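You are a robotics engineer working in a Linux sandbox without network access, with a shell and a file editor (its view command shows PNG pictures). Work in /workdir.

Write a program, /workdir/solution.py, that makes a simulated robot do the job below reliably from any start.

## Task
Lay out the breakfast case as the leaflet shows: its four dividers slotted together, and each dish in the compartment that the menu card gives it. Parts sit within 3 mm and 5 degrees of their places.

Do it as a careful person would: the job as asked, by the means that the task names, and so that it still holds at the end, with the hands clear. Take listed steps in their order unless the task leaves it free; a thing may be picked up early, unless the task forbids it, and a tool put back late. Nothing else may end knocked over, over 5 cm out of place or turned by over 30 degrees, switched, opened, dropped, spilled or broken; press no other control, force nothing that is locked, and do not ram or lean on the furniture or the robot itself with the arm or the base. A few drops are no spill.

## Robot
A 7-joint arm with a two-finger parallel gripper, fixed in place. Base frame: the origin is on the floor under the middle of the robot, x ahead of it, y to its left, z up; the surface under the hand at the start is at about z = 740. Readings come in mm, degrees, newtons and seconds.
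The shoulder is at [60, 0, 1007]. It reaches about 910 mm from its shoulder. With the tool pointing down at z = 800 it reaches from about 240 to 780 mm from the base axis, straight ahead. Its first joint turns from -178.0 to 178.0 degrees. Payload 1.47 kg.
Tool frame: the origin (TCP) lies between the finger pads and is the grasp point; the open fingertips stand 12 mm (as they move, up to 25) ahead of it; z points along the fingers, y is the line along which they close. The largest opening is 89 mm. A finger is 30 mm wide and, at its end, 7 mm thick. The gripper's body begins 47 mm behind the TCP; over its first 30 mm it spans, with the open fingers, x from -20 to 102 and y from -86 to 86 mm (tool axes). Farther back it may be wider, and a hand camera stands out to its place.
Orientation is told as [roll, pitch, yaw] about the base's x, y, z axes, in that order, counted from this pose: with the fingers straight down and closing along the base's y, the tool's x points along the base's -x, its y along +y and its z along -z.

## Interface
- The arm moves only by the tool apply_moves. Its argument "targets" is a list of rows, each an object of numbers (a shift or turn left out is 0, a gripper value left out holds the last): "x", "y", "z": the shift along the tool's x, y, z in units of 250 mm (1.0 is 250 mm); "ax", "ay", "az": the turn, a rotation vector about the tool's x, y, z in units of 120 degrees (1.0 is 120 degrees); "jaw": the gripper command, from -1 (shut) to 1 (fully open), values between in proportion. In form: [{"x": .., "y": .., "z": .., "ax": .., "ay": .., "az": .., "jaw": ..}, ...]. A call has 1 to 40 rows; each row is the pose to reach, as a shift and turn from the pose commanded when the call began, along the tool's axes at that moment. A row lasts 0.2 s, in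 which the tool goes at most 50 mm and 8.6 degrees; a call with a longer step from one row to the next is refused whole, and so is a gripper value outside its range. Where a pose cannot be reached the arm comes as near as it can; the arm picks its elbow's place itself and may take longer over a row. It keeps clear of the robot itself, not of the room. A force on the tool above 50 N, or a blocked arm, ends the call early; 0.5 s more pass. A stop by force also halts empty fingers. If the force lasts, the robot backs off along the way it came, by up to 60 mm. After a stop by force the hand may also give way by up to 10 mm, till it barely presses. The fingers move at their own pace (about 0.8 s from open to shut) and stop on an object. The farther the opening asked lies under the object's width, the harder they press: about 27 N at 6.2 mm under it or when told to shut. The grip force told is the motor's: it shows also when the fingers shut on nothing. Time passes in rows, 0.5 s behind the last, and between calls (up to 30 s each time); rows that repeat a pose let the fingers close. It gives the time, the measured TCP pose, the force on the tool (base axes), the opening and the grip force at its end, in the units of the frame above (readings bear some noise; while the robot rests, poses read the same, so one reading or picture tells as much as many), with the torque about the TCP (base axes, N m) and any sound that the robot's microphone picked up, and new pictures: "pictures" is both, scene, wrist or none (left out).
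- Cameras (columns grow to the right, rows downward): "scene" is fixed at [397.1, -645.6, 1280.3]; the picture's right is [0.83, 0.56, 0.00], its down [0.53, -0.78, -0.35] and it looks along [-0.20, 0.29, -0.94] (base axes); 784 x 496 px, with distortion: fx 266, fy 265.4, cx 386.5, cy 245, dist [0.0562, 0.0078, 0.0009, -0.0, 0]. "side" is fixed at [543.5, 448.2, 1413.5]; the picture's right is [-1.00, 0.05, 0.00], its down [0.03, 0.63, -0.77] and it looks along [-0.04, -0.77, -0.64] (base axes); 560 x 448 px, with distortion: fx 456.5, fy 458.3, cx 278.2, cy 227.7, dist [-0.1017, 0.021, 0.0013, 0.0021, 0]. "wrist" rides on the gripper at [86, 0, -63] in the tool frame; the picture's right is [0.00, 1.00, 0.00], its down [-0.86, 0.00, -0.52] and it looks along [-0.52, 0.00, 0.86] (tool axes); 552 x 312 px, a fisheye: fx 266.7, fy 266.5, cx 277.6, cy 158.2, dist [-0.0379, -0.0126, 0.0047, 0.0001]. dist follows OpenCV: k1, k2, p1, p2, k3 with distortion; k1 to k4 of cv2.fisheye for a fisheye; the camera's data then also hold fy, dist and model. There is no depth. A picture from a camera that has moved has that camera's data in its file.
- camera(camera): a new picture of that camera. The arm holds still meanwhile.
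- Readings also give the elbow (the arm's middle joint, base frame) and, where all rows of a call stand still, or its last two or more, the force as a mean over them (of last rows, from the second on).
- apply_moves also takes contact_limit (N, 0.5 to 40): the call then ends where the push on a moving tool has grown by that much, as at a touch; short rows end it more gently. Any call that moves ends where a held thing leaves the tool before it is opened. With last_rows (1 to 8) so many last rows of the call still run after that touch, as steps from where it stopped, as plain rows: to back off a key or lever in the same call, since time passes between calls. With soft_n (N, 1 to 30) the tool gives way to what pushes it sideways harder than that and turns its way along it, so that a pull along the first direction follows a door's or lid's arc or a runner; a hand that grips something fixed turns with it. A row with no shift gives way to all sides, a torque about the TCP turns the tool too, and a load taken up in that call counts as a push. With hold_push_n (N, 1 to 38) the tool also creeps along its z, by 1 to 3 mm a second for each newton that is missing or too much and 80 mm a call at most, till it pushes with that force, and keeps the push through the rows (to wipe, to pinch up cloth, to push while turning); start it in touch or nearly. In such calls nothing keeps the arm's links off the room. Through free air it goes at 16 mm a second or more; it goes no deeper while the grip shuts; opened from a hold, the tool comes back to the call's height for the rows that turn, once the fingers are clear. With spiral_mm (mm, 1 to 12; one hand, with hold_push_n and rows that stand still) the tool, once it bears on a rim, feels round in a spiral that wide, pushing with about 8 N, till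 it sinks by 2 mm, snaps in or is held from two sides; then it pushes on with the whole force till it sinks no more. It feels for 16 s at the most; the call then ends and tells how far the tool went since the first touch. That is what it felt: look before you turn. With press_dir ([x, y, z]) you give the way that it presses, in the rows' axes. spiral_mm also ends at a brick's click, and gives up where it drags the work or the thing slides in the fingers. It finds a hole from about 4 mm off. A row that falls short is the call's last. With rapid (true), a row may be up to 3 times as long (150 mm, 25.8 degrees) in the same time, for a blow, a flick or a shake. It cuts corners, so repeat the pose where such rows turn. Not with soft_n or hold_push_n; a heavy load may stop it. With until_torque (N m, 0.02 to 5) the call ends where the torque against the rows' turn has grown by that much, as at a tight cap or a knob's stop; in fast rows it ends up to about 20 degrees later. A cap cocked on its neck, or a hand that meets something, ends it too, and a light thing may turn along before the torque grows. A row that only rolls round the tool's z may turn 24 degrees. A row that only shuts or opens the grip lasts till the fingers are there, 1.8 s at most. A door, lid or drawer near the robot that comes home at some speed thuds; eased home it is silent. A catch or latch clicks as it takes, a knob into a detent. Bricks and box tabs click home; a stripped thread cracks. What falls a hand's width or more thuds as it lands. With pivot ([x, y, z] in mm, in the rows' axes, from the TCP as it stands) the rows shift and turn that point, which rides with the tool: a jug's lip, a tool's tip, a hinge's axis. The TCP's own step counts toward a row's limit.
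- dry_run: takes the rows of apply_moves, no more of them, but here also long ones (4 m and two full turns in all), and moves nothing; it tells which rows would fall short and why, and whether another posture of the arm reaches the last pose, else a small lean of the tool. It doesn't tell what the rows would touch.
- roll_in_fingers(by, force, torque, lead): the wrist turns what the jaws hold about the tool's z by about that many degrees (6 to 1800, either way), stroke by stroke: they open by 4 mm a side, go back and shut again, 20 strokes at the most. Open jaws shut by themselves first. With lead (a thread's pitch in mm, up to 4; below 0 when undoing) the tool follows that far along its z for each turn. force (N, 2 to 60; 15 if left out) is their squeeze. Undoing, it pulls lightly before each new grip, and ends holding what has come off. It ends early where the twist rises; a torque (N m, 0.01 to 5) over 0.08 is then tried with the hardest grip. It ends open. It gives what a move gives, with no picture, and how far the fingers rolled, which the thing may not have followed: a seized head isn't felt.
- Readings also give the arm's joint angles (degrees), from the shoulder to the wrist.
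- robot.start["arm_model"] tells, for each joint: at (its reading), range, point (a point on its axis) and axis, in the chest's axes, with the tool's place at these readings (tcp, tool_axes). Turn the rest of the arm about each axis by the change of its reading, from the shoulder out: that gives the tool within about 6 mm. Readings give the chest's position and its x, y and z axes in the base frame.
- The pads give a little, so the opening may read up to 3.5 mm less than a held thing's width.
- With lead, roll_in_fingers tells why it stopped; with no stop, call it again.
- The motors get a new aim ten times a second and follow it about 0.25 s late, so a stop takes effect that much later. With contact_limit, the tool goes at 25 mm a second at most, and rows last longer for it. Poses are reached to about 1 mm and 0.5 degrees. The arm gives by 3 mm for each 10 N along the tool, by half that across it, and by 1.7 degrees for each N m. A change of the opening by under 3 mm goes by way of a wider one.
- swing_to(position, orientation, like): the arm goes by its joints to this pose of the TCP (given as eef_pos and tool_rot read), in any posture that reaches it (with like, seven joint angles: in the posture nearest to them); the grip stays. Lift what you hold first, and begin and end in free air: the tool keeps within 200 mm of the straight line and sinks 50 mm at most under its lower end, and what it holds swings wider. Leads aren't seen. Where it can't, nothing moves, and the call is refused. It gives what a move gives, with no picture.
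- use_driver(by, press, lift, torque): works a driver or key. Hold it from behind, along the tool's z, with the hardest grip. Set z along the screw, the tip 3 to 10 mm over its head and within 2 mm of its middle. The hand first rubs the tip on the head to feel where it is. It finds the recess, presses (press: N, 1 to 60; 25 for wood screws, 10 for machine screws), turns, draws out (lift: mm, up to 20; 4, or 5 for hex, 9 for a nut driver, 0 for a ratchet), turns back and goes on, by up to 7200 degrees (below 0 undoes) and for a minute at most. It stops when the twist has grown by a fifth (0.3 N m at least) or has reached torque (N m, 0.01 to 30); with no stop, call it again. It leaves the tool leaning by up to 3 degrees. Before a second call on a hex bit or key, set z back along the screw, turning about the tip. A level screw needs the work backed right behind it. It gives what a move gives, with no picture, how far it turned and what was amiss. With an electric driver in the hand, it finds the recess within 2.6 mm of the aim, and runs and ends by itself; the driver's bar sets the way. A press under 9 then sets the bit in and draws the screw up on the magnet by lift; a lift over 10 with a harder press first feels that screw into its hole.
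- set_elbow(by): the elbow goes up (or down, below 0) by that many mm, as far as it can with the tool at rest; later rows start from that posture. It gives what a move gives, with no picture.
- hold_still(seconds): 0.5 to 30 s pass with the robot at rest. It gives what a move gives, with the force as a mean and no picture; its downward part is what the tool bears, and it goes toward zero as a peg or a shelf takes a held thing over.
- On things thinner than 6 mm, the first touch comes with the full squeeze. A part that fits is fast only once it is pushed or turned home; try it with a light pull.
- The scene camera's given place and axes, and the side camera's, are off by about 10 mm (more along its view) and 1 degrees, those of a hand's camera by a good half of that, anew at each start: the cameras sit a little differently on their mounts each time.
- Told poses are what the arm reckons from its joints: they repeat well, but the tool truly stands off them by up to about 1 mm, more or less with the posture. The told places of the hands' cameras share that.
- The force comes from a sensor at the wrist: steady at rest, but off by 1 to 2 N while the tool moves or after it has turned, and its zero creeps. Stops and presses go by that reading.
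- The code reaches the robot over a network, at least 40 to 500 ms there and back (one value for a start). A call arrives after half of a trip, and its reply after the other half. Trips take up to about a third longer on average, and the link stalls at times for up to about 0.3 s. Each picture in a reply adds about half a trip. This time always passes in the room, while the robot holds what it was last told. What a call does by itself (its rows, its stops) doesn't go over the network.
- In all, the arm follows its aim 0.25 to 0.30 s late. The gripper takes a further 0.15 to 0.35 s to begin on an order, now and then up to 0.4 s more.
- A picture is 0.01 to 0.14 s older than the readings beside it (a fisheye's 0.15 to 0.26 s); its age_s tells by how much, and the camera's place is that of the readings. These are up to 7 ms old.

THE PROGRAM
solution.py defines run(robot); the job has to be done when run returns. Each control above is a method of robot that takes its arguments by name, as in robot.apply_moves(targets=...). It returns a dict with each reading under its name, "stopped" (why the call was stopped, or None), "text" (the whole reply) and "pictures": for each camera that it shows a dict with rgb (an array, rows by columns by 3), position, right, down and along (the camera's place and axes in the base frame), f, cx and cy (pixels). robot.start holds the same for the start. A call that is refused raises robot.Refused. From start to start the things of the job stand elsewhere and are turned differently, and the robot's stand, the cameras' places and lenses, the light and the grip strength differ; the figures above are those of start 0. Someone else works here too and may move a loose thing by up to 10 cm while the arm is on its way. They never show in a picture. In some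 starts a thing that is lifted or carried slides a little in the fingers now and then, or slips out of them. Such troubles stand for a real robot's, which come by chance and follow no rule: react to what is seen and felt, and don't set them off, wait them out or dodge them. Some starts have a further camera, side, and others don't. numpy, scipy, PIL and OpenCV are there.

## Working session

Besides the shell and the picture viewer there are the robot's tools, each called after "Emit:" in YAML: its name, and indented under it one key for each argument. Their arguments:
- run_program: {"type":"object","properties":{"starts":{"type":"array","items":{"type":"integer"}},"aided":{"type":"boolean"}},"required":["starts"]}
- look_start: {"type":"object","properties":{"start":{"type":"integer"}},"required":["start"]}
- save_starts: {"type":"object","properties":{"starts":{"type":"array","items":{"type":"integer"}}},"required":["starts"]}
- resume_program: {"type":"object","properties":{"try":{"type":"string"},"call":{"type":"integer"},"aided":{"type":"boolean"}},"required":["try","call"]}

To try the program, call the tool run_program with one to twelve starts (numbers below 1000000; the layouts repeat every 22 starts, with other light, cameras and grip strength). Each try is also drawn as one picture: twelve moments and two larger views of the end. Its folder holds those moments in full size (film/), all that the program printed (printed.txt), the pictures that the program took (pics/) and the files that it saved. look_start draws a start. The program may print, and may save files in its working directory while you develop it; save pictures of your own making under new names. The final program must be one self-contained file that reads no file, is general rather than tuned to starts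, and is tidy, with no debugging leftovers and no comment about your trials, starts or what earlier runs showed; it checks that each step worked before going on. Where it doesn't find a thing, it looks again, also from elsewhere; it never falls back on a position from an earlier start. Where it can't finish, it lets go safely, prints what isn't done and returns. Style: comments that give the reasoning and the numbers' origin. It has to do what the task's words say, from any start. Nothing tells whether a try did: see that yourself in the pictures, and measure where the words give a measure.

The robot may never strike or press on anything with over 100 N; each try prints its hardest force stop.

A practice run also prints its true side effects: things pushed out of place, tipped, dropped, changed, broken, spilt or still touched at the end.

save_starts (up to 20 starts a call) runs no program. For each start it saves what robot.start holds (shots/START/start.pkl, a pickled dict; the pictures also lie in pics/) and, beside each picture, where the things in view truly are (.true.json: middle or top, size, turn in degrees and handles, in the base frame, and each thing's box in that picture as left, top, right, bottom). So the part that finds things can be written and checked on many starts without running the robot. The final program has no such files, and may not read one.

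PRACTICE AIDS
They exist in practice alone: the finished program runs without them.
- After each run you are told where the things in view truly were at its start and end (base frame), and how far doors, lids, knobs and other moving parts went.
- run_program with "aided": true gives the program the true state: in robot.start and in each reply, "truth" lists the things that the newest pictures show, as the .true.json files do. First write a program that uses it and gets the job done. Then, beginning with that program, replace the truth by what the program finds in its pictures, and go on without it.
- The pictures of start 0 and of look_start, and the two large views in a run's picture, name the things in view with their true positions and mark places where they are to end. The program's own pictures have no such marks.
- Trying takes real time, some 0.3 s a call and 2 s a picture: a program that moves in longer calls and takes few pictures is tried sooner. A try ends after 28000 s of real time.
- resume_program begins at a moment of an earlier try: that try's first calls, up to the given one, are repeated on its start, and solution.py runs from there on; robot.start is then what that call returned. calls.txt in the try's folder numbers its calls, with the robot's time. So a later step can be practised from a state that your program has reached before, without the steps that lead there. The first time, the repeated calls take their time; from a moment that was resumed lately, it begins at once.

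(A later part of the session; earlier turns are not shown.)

```bash
cd /workdir; cat prog/d_job.py
```

```text
# ---------------------------------------------------------------------------------------------
# The job.

# Rings of views as azimuths, radius, height and pitch: first the table, then the boards behind
# it. The second survey fills the gaps of the first and reaches farther round.
SURVEYS = ((((45, 10, -25, -60), 480, 1100, 28), ((-50, -15, 20), 520, 1050, 55)),
           (((62, 28, -8, -42, -78), 400, 1020, 22), ((-68, -32, 2, 38), 620, 1050, 40)))
# The leaflet's order: the long dividers, the short ones across them, then the dishes from the
# back row to the front and from right to left. A seat is a divider's pose in the case's frame.
SEATS = {"back long divider": ("red", shift(0, CELL[1] / 2, 6)),
         "front long divider": ("red", shift(0, -CELL[1] / 2, 6)),
         "right short divider": ("black", shift(CELL[0] / 2, 0, 6) @ turn(z=90)),
         "left short divider": ("black", shift(-CELL[0] / 2, 0, 6) @ turn(z=90))}
DISH_ORDER = (2, 1, 0, 5, 4, 3, 8, 7, 6)
TRIES = 7                         # a fallen part may take several moves, and may slip again
TOLERANCE = 2.0                   # the task's 3 mm, less the camera's error
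DISH_OPENING = 70.0               # 9 mm of play on either side of a dish on the table
CELL_OPENING = 59.0               # just free of a dish, as its neighbours stand close
DIVIDER_OPENING = 20.0
WIDE_OPENING = 40.0               # 7 mm of play on either side of a divider that lies flat
BACKED_OFF = shift(z=-35)         # from a pinch to where the tips are clear of the divider


def pinch(x, z, opening, pitch=0.0):
    """The tool pose that has the middle between the fingertips at this point of a part."""
    return shift(x, 0, z) @ turn(y=-pitch) @ DOWN @ shift(z=-fingertip(opening))


def all_round(pose, step):
    """Level poses at this place, turned all round from the way that the pose leans."""
    return frame(place(pose)) @ np.array([turn(z=heading(pose[:3, 2]) + yaw) for yaw in range(0, 360, step)])


def dish_grips(dish, pitch):
    """Grips all round a dish's rim. The tips stay above the dividers, which end 19 below it."""
    depth = min(14, (16.5 - 15 * np.sin(np.radians(pitch))) / np.cos(np.radians(pitch)))
    return all_round(dish, 6) @ pinch(0, DISH[2] / 2, DISH[0], pitch) @ shift(z=depth)


def rolled(divider, roll):
    """A divider tilted in the holder's wide slot, about a line 9 mm under its middle."""
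    return divider @ shift(z=-9) @ turn(x=roll) @ shift(z=9)


def divider_grip(divider, colour, roll, pitch):
    """A grip on a divider, and the divider's pose in that grip.

    It lies off the middle, so that the camera sees the end; a black one is held where the fingers
    fit between the red ones. The lowest corner of the open fingers stays 1.5 mm above the holder.
    """
    height = -3.5 + np.sin(np.radians([pitch, abs(roll)])) @ [15, DIVIDER_OPENING / 2 + 7]
    hold = pinch(25 if colour == "red" else 12, height, DIVIDER[colour][1], pitch)
    return rolled(divider, roll) @ hold, inv(hold)


# Grips across a divider that lies flat: the tips go down to what it lies on, or 4 mm under it.
EDGE_HOLDS = np.concatenate([BOTH_WAYS @ pinch(x, -7, DIVIDER["red"][2])
                             for x in (0, -15, 15, -55, 55, -80, 80)])


def awkwardness(grips, opening, obstacles):
    """A cost for tool poses: it grows with the wrist's twist, and as the hand has under 12 mm of room.

    A touch would cost 144.
    """
    costs, within = np.full(len(grips), np.inf), reachable(grips) & (tilt(grips @ DOWN) < 68)
    if within.any():
        room = clearance(grips[within], hand(opening), obstacles)
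        costs[within] = np.maximum(12 - room, 0) ** 2 + (coordinates(grips[within])[3] / 50) ** 2
    return costs


def cheapest(plans):
    """The best of these plans, each a tuple that begins with its cost."""
    cost, *plan = min(plans, key=lambda plan: plan[0], default=[np.inf])
    if cost == np.inf:
        raise Trouble("the hand cannot get there")
    return plan


class Bench:
    """Knows where things are, and takes the hand from one to another."""

    def __init__(self, robot):
        self.arm = Arm(robot)
        self.views, self.surveys = [], 0
        self.things = {}                                          # name: (pose, size)
        self.case = self.holder = None
        self.menu = []
        self.filled = dict(SLOTS)                                 # what is in the holder
        self.ground = []                                          # places known to be on the table

    def obstacles(self, *but):
        return [thing for name, thing in self.things.items() if name not in but]

    def boards(self):
        return [self.things[name] for name in ("leaflet", "menu card") if name in self.things]

    def travel(self, goal):
        """Up, across and down to the goal.

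        The way bends where a board is in it, and the hand is levelled meanwhile if the wrist needs it.
        """
        self.arm.rise()
        ends, points = [self.arm.pose, overhead(goal)], np.vstack([hand(self.arm.opening), self.arm.load])
        levelled = [overhead(pose_at(*coordinates(end)[:4])) for end in ends]

        def room(poses):
            return min(25, clearance(poses, points, self.boards()).min()) - 100 * np.sum(~reachable(poses))

        step = 30 if self.arm.holds() else 45                     # 150 or 225 mm a second
        ways = [np.concatenate([way(*leg, step, bow) for leg in itertools.pairwise(stops)])
                for stops in (ends, [ends[0], *levelled, ends[1]]) for bow in (0, 40, 80, 140)]
        self.arm.follow([*max(ways, key=room), ends[1], *way(ends[1], goal, 20)])

    def hover(self, grip, opening):
        """Goes over a grip. The fingers open only once they are clear of everything."""
        self.arm.rise()
        self.arm.opening = opening
        self.travel(overhead(grip))
        self.arm.raise_elbow()

    def put(self, goal, opening):
        """Lowers the held part to a touch (3 N, just above the sensor's error) and lets go of it."""
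        self.travel(shift(z=35) @ goal)
        self.arm.feel(shift(z=-12) @ goal, 3, 3)
        self.arm.release(opening)

    def let_go(self):
        """Puts a held part back where it was taken, and lifts the hand clear."""
        if self.arm.holds():
            try:
                self.put(*self.arm.origin)
            except Trouble:
                with suppress(Trouble):
                    self.arm.feel(at_height(self.arm.pose, TABLE), 3, 4)
                self.arm.release(self.arm.origin[1])
        self.arm.rise()

    def survey(self):
        """Views of the whole table. The first ones are reached by the joints, from whatever posture."""
        self.arm.rise()
        self.arm.set_fingers(WIDEST)
        self.views = []
        for angles, radius, z, pitch in SURVEYS[self.surveys % len(SURVEYS)]:
            for angle in angles:
                station = pose_at(angle, radius, z, pitch=pitch)
                if self.surveys:
                    self.travel(station)
                else:
                    self.arm.swing(station)
                self.views.append(self.arm.look())
        self.surveys += 1

    def look_round(self, spot):
        """Views of a spot from four sides, each from as far out as the boards allow."""
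        views, opening = [], self.arm.opening if self.arm.holds() else WIDEST
        above = shift(*spot[:2, 3], TABLE + 190)                  # 70 out from here, it is mid-picture
        for twist in np.array([135, 45, -45, -135]) * (1 if coordinates(self.arm.pose)[3] > 0 else -1):
            for out in (70, 30, -10, -50):
                station = overhead(above @ turn(z=azimuth(spot) - twist) @ shift(out) @ DOWN)
                if reachable(station) and clearance(station, hand(WIDEST), self.boards()) > 20:
                    self.hover(station, opening)
                    views.append(self.arm.look())
                    break
        if len(views) < 2:
            raise Trouble("the camera cannot get there")
        return views

    def seek(self, name, seeds, probes, spread, least):
        """Finds a thing on the free table in the last survey, or else in a new one."""
        def best(seeds):
            room = clearance(seeds, MIDDLE, self.obstacles(name, *FOOD))
            return find(self.views, seeds[room > 15], probes, spread)

        for again in range(len(SURVEYS)):
            if again:
                self.survey()
            # Coarse seeds may lock on to a part of the thing, so finer ones follow round the best.
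            pose, score = best(best(seeds)[0] @ seeds_around([0, 0], 110, 10, 0, range(-12, 13, 6)))
            if score > least:
                return pose
        raise Trouble(f"the {name} was not found")

    def find_case(self):
        """Finds it, then looks from close by, along each side that the wrist can turn to."""
        seeds = seeds_around([450, -50], 520, 20, TABLE + CASE[2] / 2, range(0, 180, 15))
        case = self.seek("case", seeds, CASE_PROBES, [10, 10, 0, 0, 0, 7], .55)
        sides = sorted((case @ turn(z=yaw) for yaw in range(0, 360, 90)),
                       key=lambda side: coordinates(side @ DOWN)[3])
        close = []
        for side, offset in itertools.product(sides, ((25, 45, 160), (25, -35, 110))):
            station = side @ shift(*offset) @ DOWN
            if reachable(station):
                self.hover(station, WIDEST)
                close.append(self.arm.look())
        mount, case, agreement = calibrate(self.views + close, case)
        if agreement < .45:
            raise Trouble("the camera could not be calibrated on the case")
        self.arm.mount = mount
        self.views = [View(view.picture, view.tool, view.opening, mount) for view in self.views]
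        # The case's front is the long side that faces the robot; its y points to the back.
        self.note_case(case if case[:3, 1] @ (place(case) - SHOULDER) > 0 else case @ turn(z=180))

    def note_case(self, case):
        self.case = case
        self.things["case"] = case @ shift(z=2), CASE + [0, 0, 4]     # up to the dividers' tops

    def find_moved_case(self):
        """Looks round for the case, and comes back to where the hand was."""
        here = self.arm.pose
        views = self.look_round(self.case)
        self.travel(here)
        seeds = self.case @ seeds_around([0, 0], 130, 7, 0, range(-40, 41, 5))
        case, _ = find(views, seeds, CASE_PROBES, [4, 4, 0, 0, 0, 2])
        case, _ = fit(views, case, case_rim(0, 42), [8, 8, 0, 0, 0, 3], (16, 10, 6, 4))
        case, agreement = fit(views, case, CASE_EDGES, [3, 3, 0, 0, 0, 1.5], (3, 2))
        if agreement < .22:
            raise Trouble("the case was not found again")
        return case

    def follow_case(self, *views):
        """Updates the case's pose: it stands loose, and the arm's error varies with its posture."""
        before, view = self.case, views[-1]
        case, agreement = fit(views, before, CASE_EDGES, [3, 3, 0, 0, 0, 1.5], (4, 3, 2))
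        _, at, out = view.outline(inv(view.camera) @ case, case_rim(0, 42))
        # In its place, a quarter or more of the rim agrees, and its outer edge has a contrast of .8.
        if agreement < .22 or view.contrast(at[None] - 2 * out, at[None] + 2 * out).mean() < .68:
            case = self.find_moved_case()
        self.note_case(case)
        if apart(case @ BOTH_WAYS @ shift(*CELL), before @ BOTH_WAYS @ shift(*CELL)).max() > 6:
            for colour in FOOD:
                dish, _ = self.things[colour]
                if gap(place(dish)[None], before, CASE)[0] < 5:
                    self.things[colour] = case @ inv(before) @ dish, DISH
            raise Trouble("the case has been moved")

    def note_holder(self, holder):
        self.holder = holder
        self.things["holder"] = holder @ shift(z=9), np.array([209.0, 200, 34])     # with its dividers

    def find_board(self, name, probes, size, spacing):
        seeds = seeds_around([450, -150], 700, spacing, TABLE, range(0, 360, 15))
        seeds = seeds[np.sum(seeds[:, :2, 1] * unit(place(seeds)[:, :2]), 1) > .5]      # facing the robot
        board = self.seek(name, seeds, probes, [spacing / 2, spacing / 2, 0, 0, 0, 7], .6)
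        self.things[name] = board_block(board, *size)
        return board

    def take_stock(self, _again):
        """Finds everything, with seeds all over the arm's reach, and reads the menu."""
        # The wrist may start wound up: bring it back on its own side before swinging freely.
        angle, radius, z, twist, _, _ = coordinates(self.arm.pose)
        if abs(twist) > 120:
            self.arm.swing(pose_at(angle, radius, z, 120 * np.sign(self.arm.reading["joint angles"][6])))
        self.survey()
        self.find_case()
        self.find_board("leaflet", LEAFLET_PROBES, LEAFLET, 24)
        seeds = seeds_around([450, 100], 620, 18, TABLE + HOLDER[2] / 2, range(0, 360, 15))
        self.note_holder(self.seek("holder", seeds, holder_probes(self.filled), [9, 9, 0, 0, 0, 7], .65))
        self.menu, worst = read_menu(self.views, self.find_board("menu card", CARD_PROBES, CARD, 16))
        if worst < .1:
            raise Trouble("the menu card could not be read")
        seeds = seeds_around([350, -100], 620, 12, TABLE + DISH[2] / 2)
        for colour in FOOD:
            dish = self.seek(f"{colour} dish", seeds, dish_probes(colour), [5, 5, 0, 0, 0, 0], .6)
            self.things[colour] = dish, DISH
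        places = [place(self.things[name][0]) for name in ("case", "holder", *FOOD)]
        self.ground = np.vstack([np.linspace(a, b, 5) for a, b in itertools.combinations(places, 2)])


class Dividers:
    """Takes the dividers from the holder to their seats."""

    def __init__(self, bench):
        self.bench, self.arm = bench, bench.arm
        self.seated = []

    def in_slot(self, slot):
        return self.bench.holder @ shift(0, slot, DIVIDER["red"][2] / 2)

    def spot(self, views, colour, near):
        """A divider that stands in the holder near this pose, and how well it shows."""
        seeds = stepped(near, grid(range(-30, 31, 5), range(-24, 25, 3), [0], [0], [0], [-3, 0, 3]))
        return find(views, seeds, divider_probes(colour), [2, 1, 0, 0, 0, 1])

    def plans(self, divider, colour, seat):
        """The least awkward ends to have under the camera, for each lean that the reach may need."""
        dividers, seats = divider @ BOTH_WAYS, seat @ BOTH_WAYS
        for pitch, roll in grid([10, 20, 30], range(-24, 25, 4)):
            grips, _ = divider_grip(dividers, colour, roll, pitch)
            goals, _ = divider_grip(self.bench.case @ seats, colour, 0, pitch)
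            takes = awkwardness(shift(z=25) @ grips, DIVIDER_OPENING, self.bench.obstacles("holder"))
            puts = awkwardness(shift(z=45) @ goals, DIVIDER_OPENING, self.bench.obstacles("case"))
            yield (takes.min() + puts.min() + pitch + 4 * abs(roll),
                   dividers[takes.argmin()], seats[puts.argmin()], roll, pitch)
< truncated lines 296-539 >
...ch.look_round(near), near, colour, self.bars())
                if score > (.42 if apart(divider, near) < 6 else .54):
                    return divider
                guesses.append((score, divider))
                if score < .35:
                    break
                near = divider
        score, divider = max(guesses, key=lambda guess: guess[0])
        if score < .2:
            raise Trouble("it was not found")
        return divider

    def recover(self, colour, seat):
        """Brings a lost divider back into the holder; True if it has fallen into its seat."""
        near = self.arm.pose
        self.count()
        for _ in range(TRIES):
            if len(self.bench.filled) + len(self.seated) >= len(SLOTS):
                return False
            divider = self.find_again(colour, near)
            ends = divider @ BOTH_WAYS @ shift(90)
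            if apart(ends, self.bench.case @ seat @ shift(90)).min() < 4 and tilt(divider) < 10:
                return True
            if plans := list(self.pinches(divider, colour)):
                self.put_away(colour, *cheapest(plans))
                near = self.arm.pose
                self.count()
            else:
                self.work_free(divider, colour)
                near = self.arm.pose
        raise Trouble("it could not be brought back into the holder")


class Dishes:
    """Takes the dishes from the table to their compartments."""

    def __init__(self, bench):
        self.bench, self.arm, self.things = bench, bench.arm, bench.things

    def cell(self, colour):
        """Where the menu card has this dish."""
        row, column = divmod(self.bench.menu.index(colour), 3)
        return self.bench.case @ shift(*CELL * [column - 1, 1 - row], FLOOR + (DISH[2] - CASE[2]) / 2)

    def in_case(self, dish):
        return gap(place(at_height(dish, TABLE))[None], *self.things["case"])[0] < 10

    def surroundings(self, colour, dish):
        """How far the fingers open round a dish there, and what they have to keep off."""
        if self.in_case(dish):
            return CELL_OPENING, self.bench.obstacles(colour, "case")
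        return DISH_OPENING, self.bench.obstacles(colour)

    def in_place(self, colour):
        return apart(self.things[colour][0], self.cell(colour)) < TOLERANCE

    def outline(self, views, dish):
        return trace(views, dish, RIM_EDGES if self.in_case(dish) else DISH_EDGES, [2, 2, 0, 0, 0, 0])

    def spot(self, views, colour, near, radius):
        """Notes where an upright dish stands, if it is within this radius."""
        probes = dish_probes(colour)[:-1 if self.in_case(near) else None]
        seeds = seeds_around(place(near), radius, 6, near[2, 3])
        dish, score = find(views, seeds, probes, [3, 3, 0, 0, 0, 0])
        dish, contrast = self.outline(views, dish)
        if min(score, contrast) < .5:
            raise Trouble("it is not where it was")
        self.things[colour] = dish, DISH
        return dish

    def best_grip(self, colour, dish, pitch):
        grips = dish_grips(dish, pitch)
        costs = awkwardness(grips, *self.surroundings(colour, dish))
        costs[~reachable(shift(z=CRUISE - grips[0, 2, 3]) @ grips)] = np.inf
        return costs.min(), grips[costs.argmin()]

    def plans(self, colour):
        """Grips for a dish. It is set down with the same pitch, which keeps it level."""
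        for pitch in (0, 10, 20, 30, 40):
            cost, grip = self.best_grip(colour, self.things[colour][0], pitch)
            cost += self.best_grip(colour, self.cell(colour), pitch)[0]
            yield cost + pitch, grip
            if cost < 30:
                return

    def close_on(self, dish, width):
        held = inv(self.arm.pose) @ dish
        self.arm.grip(width, apply(held, circle(DISH[0] / 2, -DISH[2] / 2, 8)))
        self.things.pop("unseen", None)
        return held

    def take(self, colour):
        """Grips a dish once it is seen to stand still; gives its pose in the hand."""
        for _ in range(TRIES):
            aim, (grip,) = self.things[colour][0], cheapest(self.plans(colour))
            self.bench.hover(grip, self.surroundings(colour, aim)[0])
            self.arm.go(shift(z=36) @ grip, 20)
            dish = self.spot([self.arm.look()], colour, aim, 130)     # it may have been moved by 100
            if apart(dish, aim) > 8:
                continue
            grip = shift(*place(dish) - place(aim)) @ grip
            self.arm.go(shift(z=24) @ grip)
            if self.arm.feel(grip, 4, 5):
                # Something is under one of the fingers: the next grip keeps off both places.
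                self.things["unseen"] = grip @ shift(z=10), np.array([50.0, 110, 20])
                continue
            seen, contrast = self.outline([self.arm.look()], dish)
            if contrast > .5 and apart(seen, dish) < 3.5:
                return self.close_on(frame(place(dish)) @ turn(z=heading(grip[:3, 0])), DISH[0])
        raise Trouble("it did not come between the fingers")

    def set_down(self, colour, held):
        """Measures the held dish and the case in one picture, and lowers it to the floor of its cell."""
        goal, = cheapest([self.best_grip(colour, self.cell(colour), coordinates(self.arm.pose)[5])])
        self.bench.travel(overhead(goal))
        view = self.arm.look()
        self.bench.follow_case(view)
        held = inv(view.tool) @ trace([view], view.tool @ held, DISH_EDGES, [.7, .3, 2.5, 0, .7, 0])[0]
        foot = shift(z=-DISH[2] / 2)
        goal = shift(*place(self.cell(colour) @ foot) - place(goal @ held @ foot)) @ goal
        self.arm.go(at_height(goal, CRUISE - 5))
        self.arm.go(shift(z=34) @ goal, 15)
        if not self.arm.feel(shift(z=-8) @ goal, 3, 3) or self.arm.pose[2, 3] - goal[2, 3] > 8:
            raise Trouble("it did not reach the case's floor")
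        self.arm.release(CELL_OPENING)

    def lay(self, again, colour):
        """Puts a dish in its place and looks whether it stands there."""
        if again:
            self.recover(colour)
        if not self.in_place(colour):
            self.set_down(colour, self.take(colour))
            self.arm.go(shift(z=45) @ self.arm.pose, 15)
            view = self.arm.look()
            self.bench.follow_case(view)
            self.spot([view], colour, self.cell(colour), 12)
        if not self.in_place(colour):
            raise Trouble("it is off its place")

    def inspect(self):
        """The dishes that are not in their places."""
        views = self.bench.look_round(self.bench.case)
        with suppress(Trouble):
            self.bench.follow_case(*views)
        astray = list(FOOD)
        for colour in FOOD:
            with suppress(Trouble):
                self.spot(views, colour, self.cell(colour), 12)
                if self.in_place(colour):
                    astray.remove(colour)
        return astray

    # A dish that has fallen ------------------------------------------------------------------

    def look_for(self, views, colour, near, radius):
        """The likeliest pose of a lost dish, and its score; the other dishes are noted anew."""
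        spots = seeds_around(place(near), radius, 10, TABLE + np.array([23, 33, 55, 72]))
        for other in FOOD.keys() - {colour}:
            if apart(self.things[other][0], near) < radius:
                with suppress(Trouble):
                    self.spot(views, other, self.things[other][0], 60)
            spots = spots[apart(spots, self.things[other][0]) > 40]
        # The boards' paper and the robot's base could pass for a white dish.
        spots = spots[(reach(spots) > NEAREST) & (clearance(spots, MIDDLE, self.bench.boards()) > 10)]
        sheets = [(pose @ shift(z=size[2] / 2), size * [1, 1, 0]) for pose, size in self.bench.boards()]
        views = [View(view.picture, view.tool, view.opening, self.arm.mount, sheets) for view in views]
        return find_fallen_dish(views, spots, colour)

    def find_again(self, colour, near):
        """Looks round the place, then all over the table, and follows the dish till it lies still.

        A clear view of a dish scores over .48; a fainter one has to show in the same place twice.
        """
        for widely in range(1 + len(SURVEYS)):
            if widely:
                self.bench.survey()
                near, _ = self.look_for(self.bench.views, colour, near, 500)
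            for _ in range(TRIES):
                views = self.bench.look_round(near)
                dish, score = self.look_for(views, colour, near, 250)
                if score < .42:
                    break
                standing = score > .48 and tilt(dish) < 10 and apart(at_height(near, dish[2, 3]), dish) < 80
                if standing or apart(dish, near) < 3:
                    self.things[colour] = dish, DISH
                    return views, dish
                near = dish
        raise Trouble("it was not found at rest")

    def free_places(self, colour):
        """Places on the table at an easy reach, the roomiest first."""
        ground = np.unique((self.bench.ground / 25).round() * [25, 25, 0], axis=0)
        spots = frame(ground + (TABLE + DISH[2] / 2) * UP)
        room = clearance(spots, MIDDLE, self.bench.obstacles(colour))
        order = np.argsort(abs(reach(spots) - 520) / 6 - np.minimum(room, 90))
        return spots[order[room[order] > 40][:12]]

    def turnings(self, colour, dish):
        """Grips on a fallen dish, each with its opening, a later pitch and the dish's tilt then.

        The camera and the wrist keep clear of the table from -20 to 60 degrees of pitch. A dish
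        let go within 22 degrees of upright settles on its foot (it tips at 45); one that is
        upside down, or hemmed in, is first laid on its side on the free table.
        """
        widest, obstacles = self.surroundings(colour, dish)
        lowest = TABLE + 1.5 + self.in_case(dish) * (FLOOR + DIVIDER["red"][2])
        for pitch, opening in grid(range(-20, 61, 10), {widest, CELL_OPENING}):
            grips = (all_round(dish @ shift(z=4), 20 if tilt(dish) > 165 else 90 if tilt(dish) > 75 else 180)
                     @ pinch(0, 0, DISH[0], pitch) @ shift(z=12))
            raised = max(0, lowest - apply(grips[0], hand(DISH[0]))[:, 2].min())
            grips = shift(z=raised) @ grips
            for cost, grip in zip(awkwardness(grips, opening, obstacles) + self.arm.distrust(grips), grips):
                for later in range(-20, 61, 5) if cost < 150 else ():
                    lean = tilt(pose_at(0, 0, 0, pitch=later) @ inv(grip) @ dish)
                    outcome = lean ** 2 / 4 if lean < 22 else 300 + (lean - LYING) ** 2
                    effort = (abs(pitch - 10) + abs(later - 10)) / 2
                    risk = 3 * raised ** 2 + 4 * (widest - opening)
                    yield cost + outcome + effort + risk, grip, opening, later, lean

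    def resting_place(self, colour, dish, grip, pitch, lean):
        """Where the hand can let go of a dish so that it stands, or can be stood up next."""
        held = inv(grip) @ dish
        for spot in self.free_places(colour):
            goals = np.array([pose_at(azimuth(spot), 0, 0, twist, pitch=pitch)
                              for twist in range(-120, 121, 20)])
            goals = frame(place(spot) + 4 * UP - place(goals @ held)) @ goals
            costs = awkwardness(goals, DISH_OPENING, self.bench.obstacles(colour))
            for goal in goals[[k for k in np.argsort(costs) if costs[k] < 40]]:
                lying = all_round(goal @ held, 360)[0] @ turn(y=LYING)
                if reachable(way(overhead(grip), at_height(goal, CRUISE), 30)).all() and (
                        lean < 22 or any(plan[0] < 200 for plan in self.turnings(colour, lying))):
                    return goal
        return None

    def turn_up(self, colour, dish):
        """Picks up a fallen dish and sets it down more upright; gives where."""
        for _, grip, opening, *ending in sorted(self.turnings(colour, dish), key=lambda plan: plan[0])[:12]:
            goal = self.resting_place(colour, dish, grip, *ending)
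            if goal is not None:
                break
        else:
            raise Trouble("the hand cannot get at it")
        self.arm.tried.append(grip)
        self.bench.hover(grip, opening)
        self.arm.go(shift(z=50) @ grip, 20)
        if self.arm.feel(grip, 4, 5) and apart(self.arm.pose, grip) > 4:
            raise Trouble("the fingers met something")
        by_its_ends = abs(grip[:3, 1] @ dish[:3, 2]) > .7
        held = self.close_on(dish, DISH[2] if by_its_ends else DISH[0] - 1.5)      # narrower under the rim
        self.bench.put(goal, DISH_OPENING)
        return goal @ held

    def recover(self, colour):
        """Finds a lost dish and stands it on its foot."""
        near = self.arm.pose
        for _ in range(TRIES):
            views, dish = self.find_again(colour, near)
            if tilt(dish) < 10:
                # It stands on the table, the case's floor, the holder, the dividers or another dish.
                base = min((0, FLOOR, HOLDER[2], FLOOR + DIVIDER["red"][2], DISH[2], FLOOR + DISH[2]),
                           key=lambda base: abs(TABLE + base + DISH[2] / 2 - dish[2, 3]))
                self.spot(views, colour, at_height(dish, TABLE + base + DISH[2] / 2), 12)
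                return
            near = self.turn_up(colour, dish)
        raise Trouble("it could not be stood up")


def attempt(bench, name, step, *arguments, again=False):
    """Tries a step until it has worked; True if it has."""
    for _ in range(TRIES):
        try:
            step(again, *arguments)
            return True
        except Trouble as trouble:
            print(f"{name}: {trouble}")
            with suppress(Trouble):
                bench.let_go()
            again = True
    return False


def lay_out(bench):
    """Does the job as far as it can be done; gives the names of the parts that are not in place."""
    if not attempt(bench, "first look", bench.take_stock):
        return [*SEATS, "dishes"]
    dividers, dishes = Dividers(bench), Dishes(bench)
    for done, (name, seat) in enumerate(SEATS.items()):
        if not attempt(bench, name, dividers.lay, *seat):
            return [*list(SEATS)[done:], "dishes"]
    bench.things["holder"] = bench.holder, HOLDER
    for colour in (bench.menu[cell] for cell in DISH_ORDER):
        attempt(bench, f"{colour} dish", dishes.lay, colour)
    return [f"{colour} dish" for colour in dishes.inspect()
            if not attempt(bench, f"{colour} dish", dishes.lay, colour, again=True)]


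def run(robot):
    bench = Bench(robot)
    try:
        undone = lay_out(bench)
    except Trouble as trouble:
        undone = [f"the last check ({trouble})"]
    with suppress(Trouble):
        bench.let_go()
    print("Not done: " + ", ".join(undone) if undone else "The breakfast case is laid out.")
```

```bash
cd /workdir; sed -n 290,570p prog/d_job.py
```

```text
            grips, _ = divider_grip(dividers, colour, roll, pitch)
            goals, _ = divider_grip(self.bench.case @ seats, colour, 0, pitch)
            takes = awkwardness(shift(z=25) @ grips, DIVIDER_OPENING, self.bench.obstacles("holder"))
            puts = awkwardness(shift(z=45) @ goals, DIVIDER_OPENING, self.bench.obstacles("case"))
            yield (takes.min() + puts.min() + pitch + 4 * abs(roll),
                   dividers[takes.argmin()], seats[puts.argmin()], roll, pitch)

    def close_on(self, colour, grip, held, width, short=3):
        """Goes to a grip, or to a touch that is at most so far short of it, and shuts the fingers."""
        if self.arm.feel(grip, 5, 4) and apart(self.arm.pose, grip) > short:
            raise Trouble("the fingers met something")
        self.arm.grip(width, apply(held, grid(np.linspace(-.5, .5, 5), [0], [-.5]) * DIVIDER[colour]))

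    def take(self, colour, seat):
        """Draws the nearest divider of this colour. Gives its pose in the hand, and its seat."""
        slot, divider = cheapest((reach(self.in_slot(slot)), slot, self.in_slot(slot))
                                 for slot, kind in self.bench.filled.items() if kind == colour)
        for _ in range(TRIES):
            aim, seat, roll, pitch = cheapest(self.plans(divider, colour, seat))
            self.bench.hover(divider_grip(aim, colour, roll, pitch)[0], DIVIDER_OPENING)
            view = self.arm.look()
            divider, score = self.spot([view], colour, aim)
            if score < .4:
                raise Trouble("it was not seen in the holder")
            # Its shadow can pass for it by colour: the sides are traced first, then the end along them.
            for spread in ([3, 3, 0, 0, 0, 2], [12, .5, 0, 0, 0, .3]):
                divider, _ = trace([view], divider, top_edges(colour), spread)
            if apart(divider, aim) < 7:
                break
        else:
            raise Trouble("its place in the holder stays unclear")
        grip, held = divider_grip(divider, colour, roll, pitch)
        del self.bench.filled[slot]
        self.arm.go(shift(z=24) @ grip, 20)
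        self.close_on(colour, grip, held, DIVIDER[colour][1])
        self.arm.go(shift(z=24) @ grip, 8)
        return held, seat

    def lower(self, home, above, asides, short):
        """Lowers the held divider to less than short above home; it tries aside if it catches."""
        for aside in ((0, 0), *asides):
            goal = shift(*home[:2, :2] @ aside) @ home
            self.arm.go(shift(z=above) @ goal, 15)
            self.arm.feel(shift(z=-5) @ goal, 5, 2)
            if self.arm.pose[2, 3] - goal[2, 3] < short:
                self.arm.release(DIVIDER_OPENING)
                return
        raise Trouble("it did not go into its slot")

    def slot_in(self, colour, held, seat):
        # From here the divider's end shows against the table, in one picture with the case's rim.
        self.bench.travel(self.bench.case @ seat @ shift(30, 0, 55) @ inv(held))
        view = self.arm.look()
        self.bench.follow_case(view)
        divider, _ = trace([view], view.tool @ held, top_edges(colour), [1, .5, 0, 0, 0, .3])
        # The guides begin 22 above the seat; a divider that is 7 into them slides home once free.
        self.lower(self.bench.case @ seat @ inv(divider) @ view.tool, 31,
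                   [(0, 1.2), (0, -1.2), (1.2, 0), (-1.2, 0)], 15)

    def press_home(self, seat):
        """Presses lightly on the divider's middle with shut fingers, and feels how high it stands."""
        touches = self.bench.case @ seat @ BOTH_WAYS @ pinch(0, DIVIDER["red"][2] / 2, 0)
        touch, = cheapest(zip(awkwardness(touches, 0, self.bench.boards()), touches))
        self.bench.hover(touch, 0)
        self.arm.go(shift(z=28) @ touch, 15)
        if not self.arm.feel(shift(z=-6) @ touch, 5, 3) or self.arm.pose[2, 3] > touch[2, 3] + TOLERANCE:
            raise Trouble("it does not sit on the case's floor")

    def lay(self, again, colour, seat):
        """Seats a divider. After a failed try, it first finds out where that has left things."""
        if not (again and self.recover(colour, seat)):
            self.slot_in(colour, *self.take(colour, seat))
        self.press_home(seat)
        self.seated.append((colour, seat))

    # A divider that has fallen ---------------------------------------------------------------

    def bars(self):
        """The case's walls and the dividers whose places are known, as boxes."""
        case = self.bench.case
        bars = [(case @ turn(z=90 * side) @ shift(y=(CASE[1 - side % 2] - WALL) / 2),
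                 np.array([CASE[side % 2], WALL, CASE[2]])) for side in range(4)]
        bars += [(case @ seat, DIVIDER[colour]) for colour, seat in self.seated]
        return bars + [(self.in_slot(slot), DIVIDER[colour]) for slot, colour in self.bench.filled.items()]

    def solids(self):
        """The obstacles in more detail, for a hand that goes low among them."""
        table = shift(z=TABLE - 100), np.array([3000.0, 3000, 200])
        floor = self.bench.case @ shift(z=(FLOOR - CASE[2]) / 2), np.array([*CASE[:2], FLOOR])
        holder = self.bench.holder, HOLDER
        return [table, floor, holder, *self.bars(), *self.bench.obstacles("case", "holder")]

    def stands_in(self, views, slot, colour):
        """Whether a divider of this colour stands in the slot; an empty one scores under .55.

        One that the hand has not touched stays in its slot, though a knock can lean it by 20 degrees.
        """
        divider, score = self.spot(views, colour, self.in_slot(slot))
        if score < .62:
            return False
        if slot in self.bench.filled:
            return self.bench.filled[slot] == colour
        divider, _ = settle_divider(views, divider, colour)
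        _, aside, above = abs(place(inv(self.in_slot(slot)) @ divider))
        return abs(divider[2, 2]) > .85 and abs(divider[2, 0]) < .04 and aside < 8 and above < 5

    def count(self):
        """Finds the holder again and sees which of its slots are filled."""
        views = self.bench.look_round(self.bench.holder)
        seeds = self.bench.holder @ seeds_around([0, 0], 120, 10, 0, range(-40, 41, 8))
        holder, score = find(views, seeds, holder_probes(self.bench.filled), [4, 4, 0, 0, 0, 3])
        if score < .5:
            raise Trouble("the holder was not found again")
        self.bench.note_holder(trace(views, holder, HOLDER_EDGES, [3, 2, 0, 0, 0, 1.5])[0])
        self.bench.filled = {slot: colour for slot, colour in itertools.product(SLOTS, DIVIDER)
                             if self.stands_in(views, slot, colour)}

    def grip_costs(self, grips, opening, width):
        """What grips cost among the solids, as the fingers shut from this opening to this width."""
        solids = self.solids()
        costs = [awkwardness(grips, between, solids) for between in np.linspace(opening, width, 3)]
        return np.max(costs, 0) + self.arm.distrust(grips)

    def pinches(self, divider, colour):
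        """Grips on a divider's faces from its top edge, with its pose in each and the opening.

        A flat one swings up about its bottom edge as they shut. That takes an end with room under
        it, and fingers that reach right across it, or it is pushed away. One that stands on the
        holder overtops those in the slots by 8 mm, which is just enough for a shallow grip.
        """
        _, thick, height = DIVIDER[colour]
        for swing in (0, -18, 18, -35, 35):
            points = grid([-72, 72], [-11])
            if abs(swing) < 30:
                points = np.vstack([points, grid([-55, -10, 10, 55], [-2.5]), grid([-10, 10], [6.5])])
            holds = np.concatenate([BOTH_WAYS @ pinch(x, z, thick) for x, z in points])
            grips = divider @ shift(z=-height / 2) @ turn(x=swing) @ shift(z=height / 2) @ holds
            opening = 24 + .6 * abs(swing)
            costs = np.maximum(self.grip_costs(grips, opening, thick),
                               awkwardness(grips @ BACKED_OFF, opening, self.solids()))
            for cost, grip, hold, shallow in zip(costs, grips, holds, np.repeat(points[:, 1] > 0, 2)):
                if (cost < (125 if shallow else 90) and reachable(at_height(grip @ BACKED_OFF, CRUISE))
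                        and self.best_slot(hold)[0] < np.inf):
                    effort = (abs(hold[0, 3]) + abs(swing) + tilt(grip @ DOWN)) / 8
                    yield cost + effort + 40 * shallow, grip, hold, opening

    def best_slot(self, hold):
        """The tool pose that stands a divider in an empty slot of the holder, after its cost.

        Held by an end, it goes in 10 mm off the middle, so that the fingers pass beside the holder.
        """
        options = grid(SLOTS.keys() - self.bench.filled.keys(), [0, -7, 7, -14, 14], [0, 180])
        homes = np.array([rolled(self.in_slot(slot), roll) @ turn(z=yaw) @ shift(hold[0, 3] / 7) @ hold
                          for slot, roll, yaw in options])
        costs = awkwardness(shift(z=35) @ homes, DIVIDER_OPENING, self.bench.boards())
        costs += 4 * abs(options[:, 1])
        return costs.min(), homes[costs.argmin()]

    def put_away(self, colour, grip, hold, opening):
        """Pinches a stray divider and stands it in the holder, which squares it up."""
        before, (_, home) = grip @ BACKED_OFF, self.best_slot(hold)
        self.arm.tried.append(grip)
        self.bench.hover(before, opening)
        self.arm.go(shift(z=30) @ before, 20)
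        if self.arm.feel(before, 5, 5):
            raise Trouble("the fingers met something")
        self.close_on(colour, grip, inv(hold), DIVIDER[colour][1])
        # It may hang askew: a touch on the holder beside the slot tells how low it has to go.
        beside = min((shift(*aside * self.bench.holder[:3, 1]) @ home for aside in (-12, 12)), key=reach)
        self.bench.hover(beside, self.arm.opening)
        self.arm.go(shift(z=35) @ beside, 15)
        self.arm.feel(shift(z=-5) @ beside, 3, 3)
        self.lower(at_height(home, self.arm.pose[2, 3] - FLOOR), 14, [(0, 2), (0, -2), (0, 4), (0, -4)], 3)

    def edge_costs(self, flat):
        """What each of the grips across a flat divider costs."""
        costs = self.grip_costs(shift(z=12) @ flat @ EDGE_HOLDS, WIDE_OPENING, DIVIDER["red"][2])
        costs[~reachable(shift(z=42) @ flat @ EDGE_HOLDS) | (costs > 140)] = np.inf
        return costs + abs(EDGE_HOLDS[:, 0, 3]) / 4

    def prop_up(self, flat, face, colour):
        """Grips a flat divider by its edges and lays it across a corner of the case's rim.

        Its top edge then faces the corner, from where the hand can come in low. If the wrist
        cannot turn that far at once, it goes by way of a corner that allows a grip either way round.
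        """
        _, thick, height = DIVIDER[colour]
        plans = []
        for side, skew in itertools.product(grid([-1, 1], [-1, 1]), (0, -15, 15, -30, 30)):
            corner = (self.bench.case @ shift(*side * (CASE[:2] / 2 - 26), (CASE[2] + thick) / 2)
                      @ turn(z=heading(side) - heading(face[2]) + skew))
            costs = self.edge_costs(corner) + abs(skew) / 3
            costs += min((plan[0] for plan in self.pinches(corner @ inv(face), colour)),
                         default=300 + costs.reshape(-1, 2).min(0).sum())
            plans += [(cost, hold, corner) for cost, hold in zip(costs + self.edge_costs(flat), EDGE_HOLDS)]
        hold, corner = cheapest(plans)
        self.arm.tried.append(flat @ hold)
        self.bench.hover(flat @ hold, WIDE_OPENING)
        self.arm.go(shift(z=42) @ flat @ hold, 20)
        self.close_on(colour, flat @ hold, inv(face @ hold), height, 9)
        self.bench.put(corner @ hold, WIDE_OPENING)

    def slide_free(self, flat, colour, flatness):
        """Draws a divider to where it can be gripped, or else nearer, with the shut fingers on top of it."""
        def free(slide):
            return min(clearance(frame(np.linspace(0, slide, 12)[2:]) @ flat, core, solids).min(),
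                       clearance(shift(*slide) @ flat, outline, solids)) > 0

        length, thick, height = DIVIDER[colour]
        core, outline = (rectangle(length - 6, wide, thick * flatness, 20).points for wide in (4, height - 6))
        solids = self.solids()
        # Where it slopes, its lower end stays on the table and its middle sinks half as fast.
        slides = grid(range(-75, 76, 25), range(-66, 67, 22), [0]) @ flat[:3, :3].T * [1, 1, .5]
        slide, = cheapest((min(self.edge_costs(end).min(), 2 * reach(end)) + norm(slide), slide)
                          for slide, end in zip(slides, frame(slides) @ flat) if slide.any() and free(slide))
        # A pitched hand bears on the corner of its fingertips, 15 mm from their middle.
        touches = np.concatenate([all_round(flat, 30) @ pinch(0, thick / 2, 0, pitch) @ shift(min(pitch, 15))
                                  for pitch in (0, 20, 40)])
        costs = sum(awkwardness(shift(*end + above * UP) @ touches, 0, solids)
                    for end in (0, slide) for above in (10, 35))
        touch, = cheapest(zip(costs + tilt(touches @ DOWN) + self.arm.distrust(touches), touches))
        self.arm.tried.append(touch)
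        self.bench.hover(touch, 0)
        self.arm.go(shift(z=35) @ touch, 20)
        self.arm.feel(shift(z=-6) @ touch, 3, 3)
        self.arm.go(shift(z=-2) @ self.arm.pose)                  # as the arm gives, a push of about 5 N
        self.arm.go(shift(*slide) @ self.arm.pose, 4)

    def work_free(self, divider, colour):
        """Brings a divider one move nearer to where it can be pinched."""
        face = turn(x=-90 * np.sign(divider[2, 1]))               # from the divider to its upper face
        along, across = divider[:3, 0], unit(np.cross(UP, divider[:3, 0]))
        flat = frame(place(divider), np.column_stack([along, across, np.cross(along, across)]))
        flatness = abs(divider[2, 1])
        if flatness > .6 and self.edge_costs(flat).min() < np.inf:
            self.prop_up(flat, face, colour)
        else:
            self.slide_free(flat, colour, flatness)

    def find_again(self, colour, near):
        """Looks round the place, then round the case and the holder.

        A clear view of a divider scores over .54. A fainter one is followed up, and is believed
        if it shows in the same place again. Right beside another divider it scores only about .3,
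        which has to do where nothing better shows.
        """
        guesses = []
        for near in (near, self.bench.case, self.bench.holder):
            for _ in range(3):
                divider, score = find_fallen_divider(self.bench.look_round(near), near, colour, self.bars())
                if score > (.42 if apart(divider, near) < 6 else .54):
                    return divider
                guesses.append((score, divider))
                if score < .35:
                    break
                near = divider
        score, divider = max(guesses, key=lambda guess: guess[0])
        if score < .2:
            raise Trouble("it was not found")
        return divider

    def recover(self, colour, seat):
        """Brings a lost divider back into the holder; True if it has fallen into its seat."""
        near = self.arm.pose
        self.count()
        for _ in range(TRIES):
            if len(self.bench.filled) + len(self.seated) >= len(SLOTS):
                return False
            divider = self.find_again(colour, near)
            ends = divider @ BOTH_WAYS @ shift(90)
            if apart(ends, self.bench.case @ seat @ shift(90)).min() < 4 and tilt(divider) < 10:
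                return True
            if plans := list(self.pinches(divider, colour)):
                self.put_away(colour, *cheapest(plans))
                near = self.arm.pose
                self.count()
            else:
                self.work_free(divider, colour)
                near = self.arm.pose
        raise Trouble("it could not be brought back into the holder")
```

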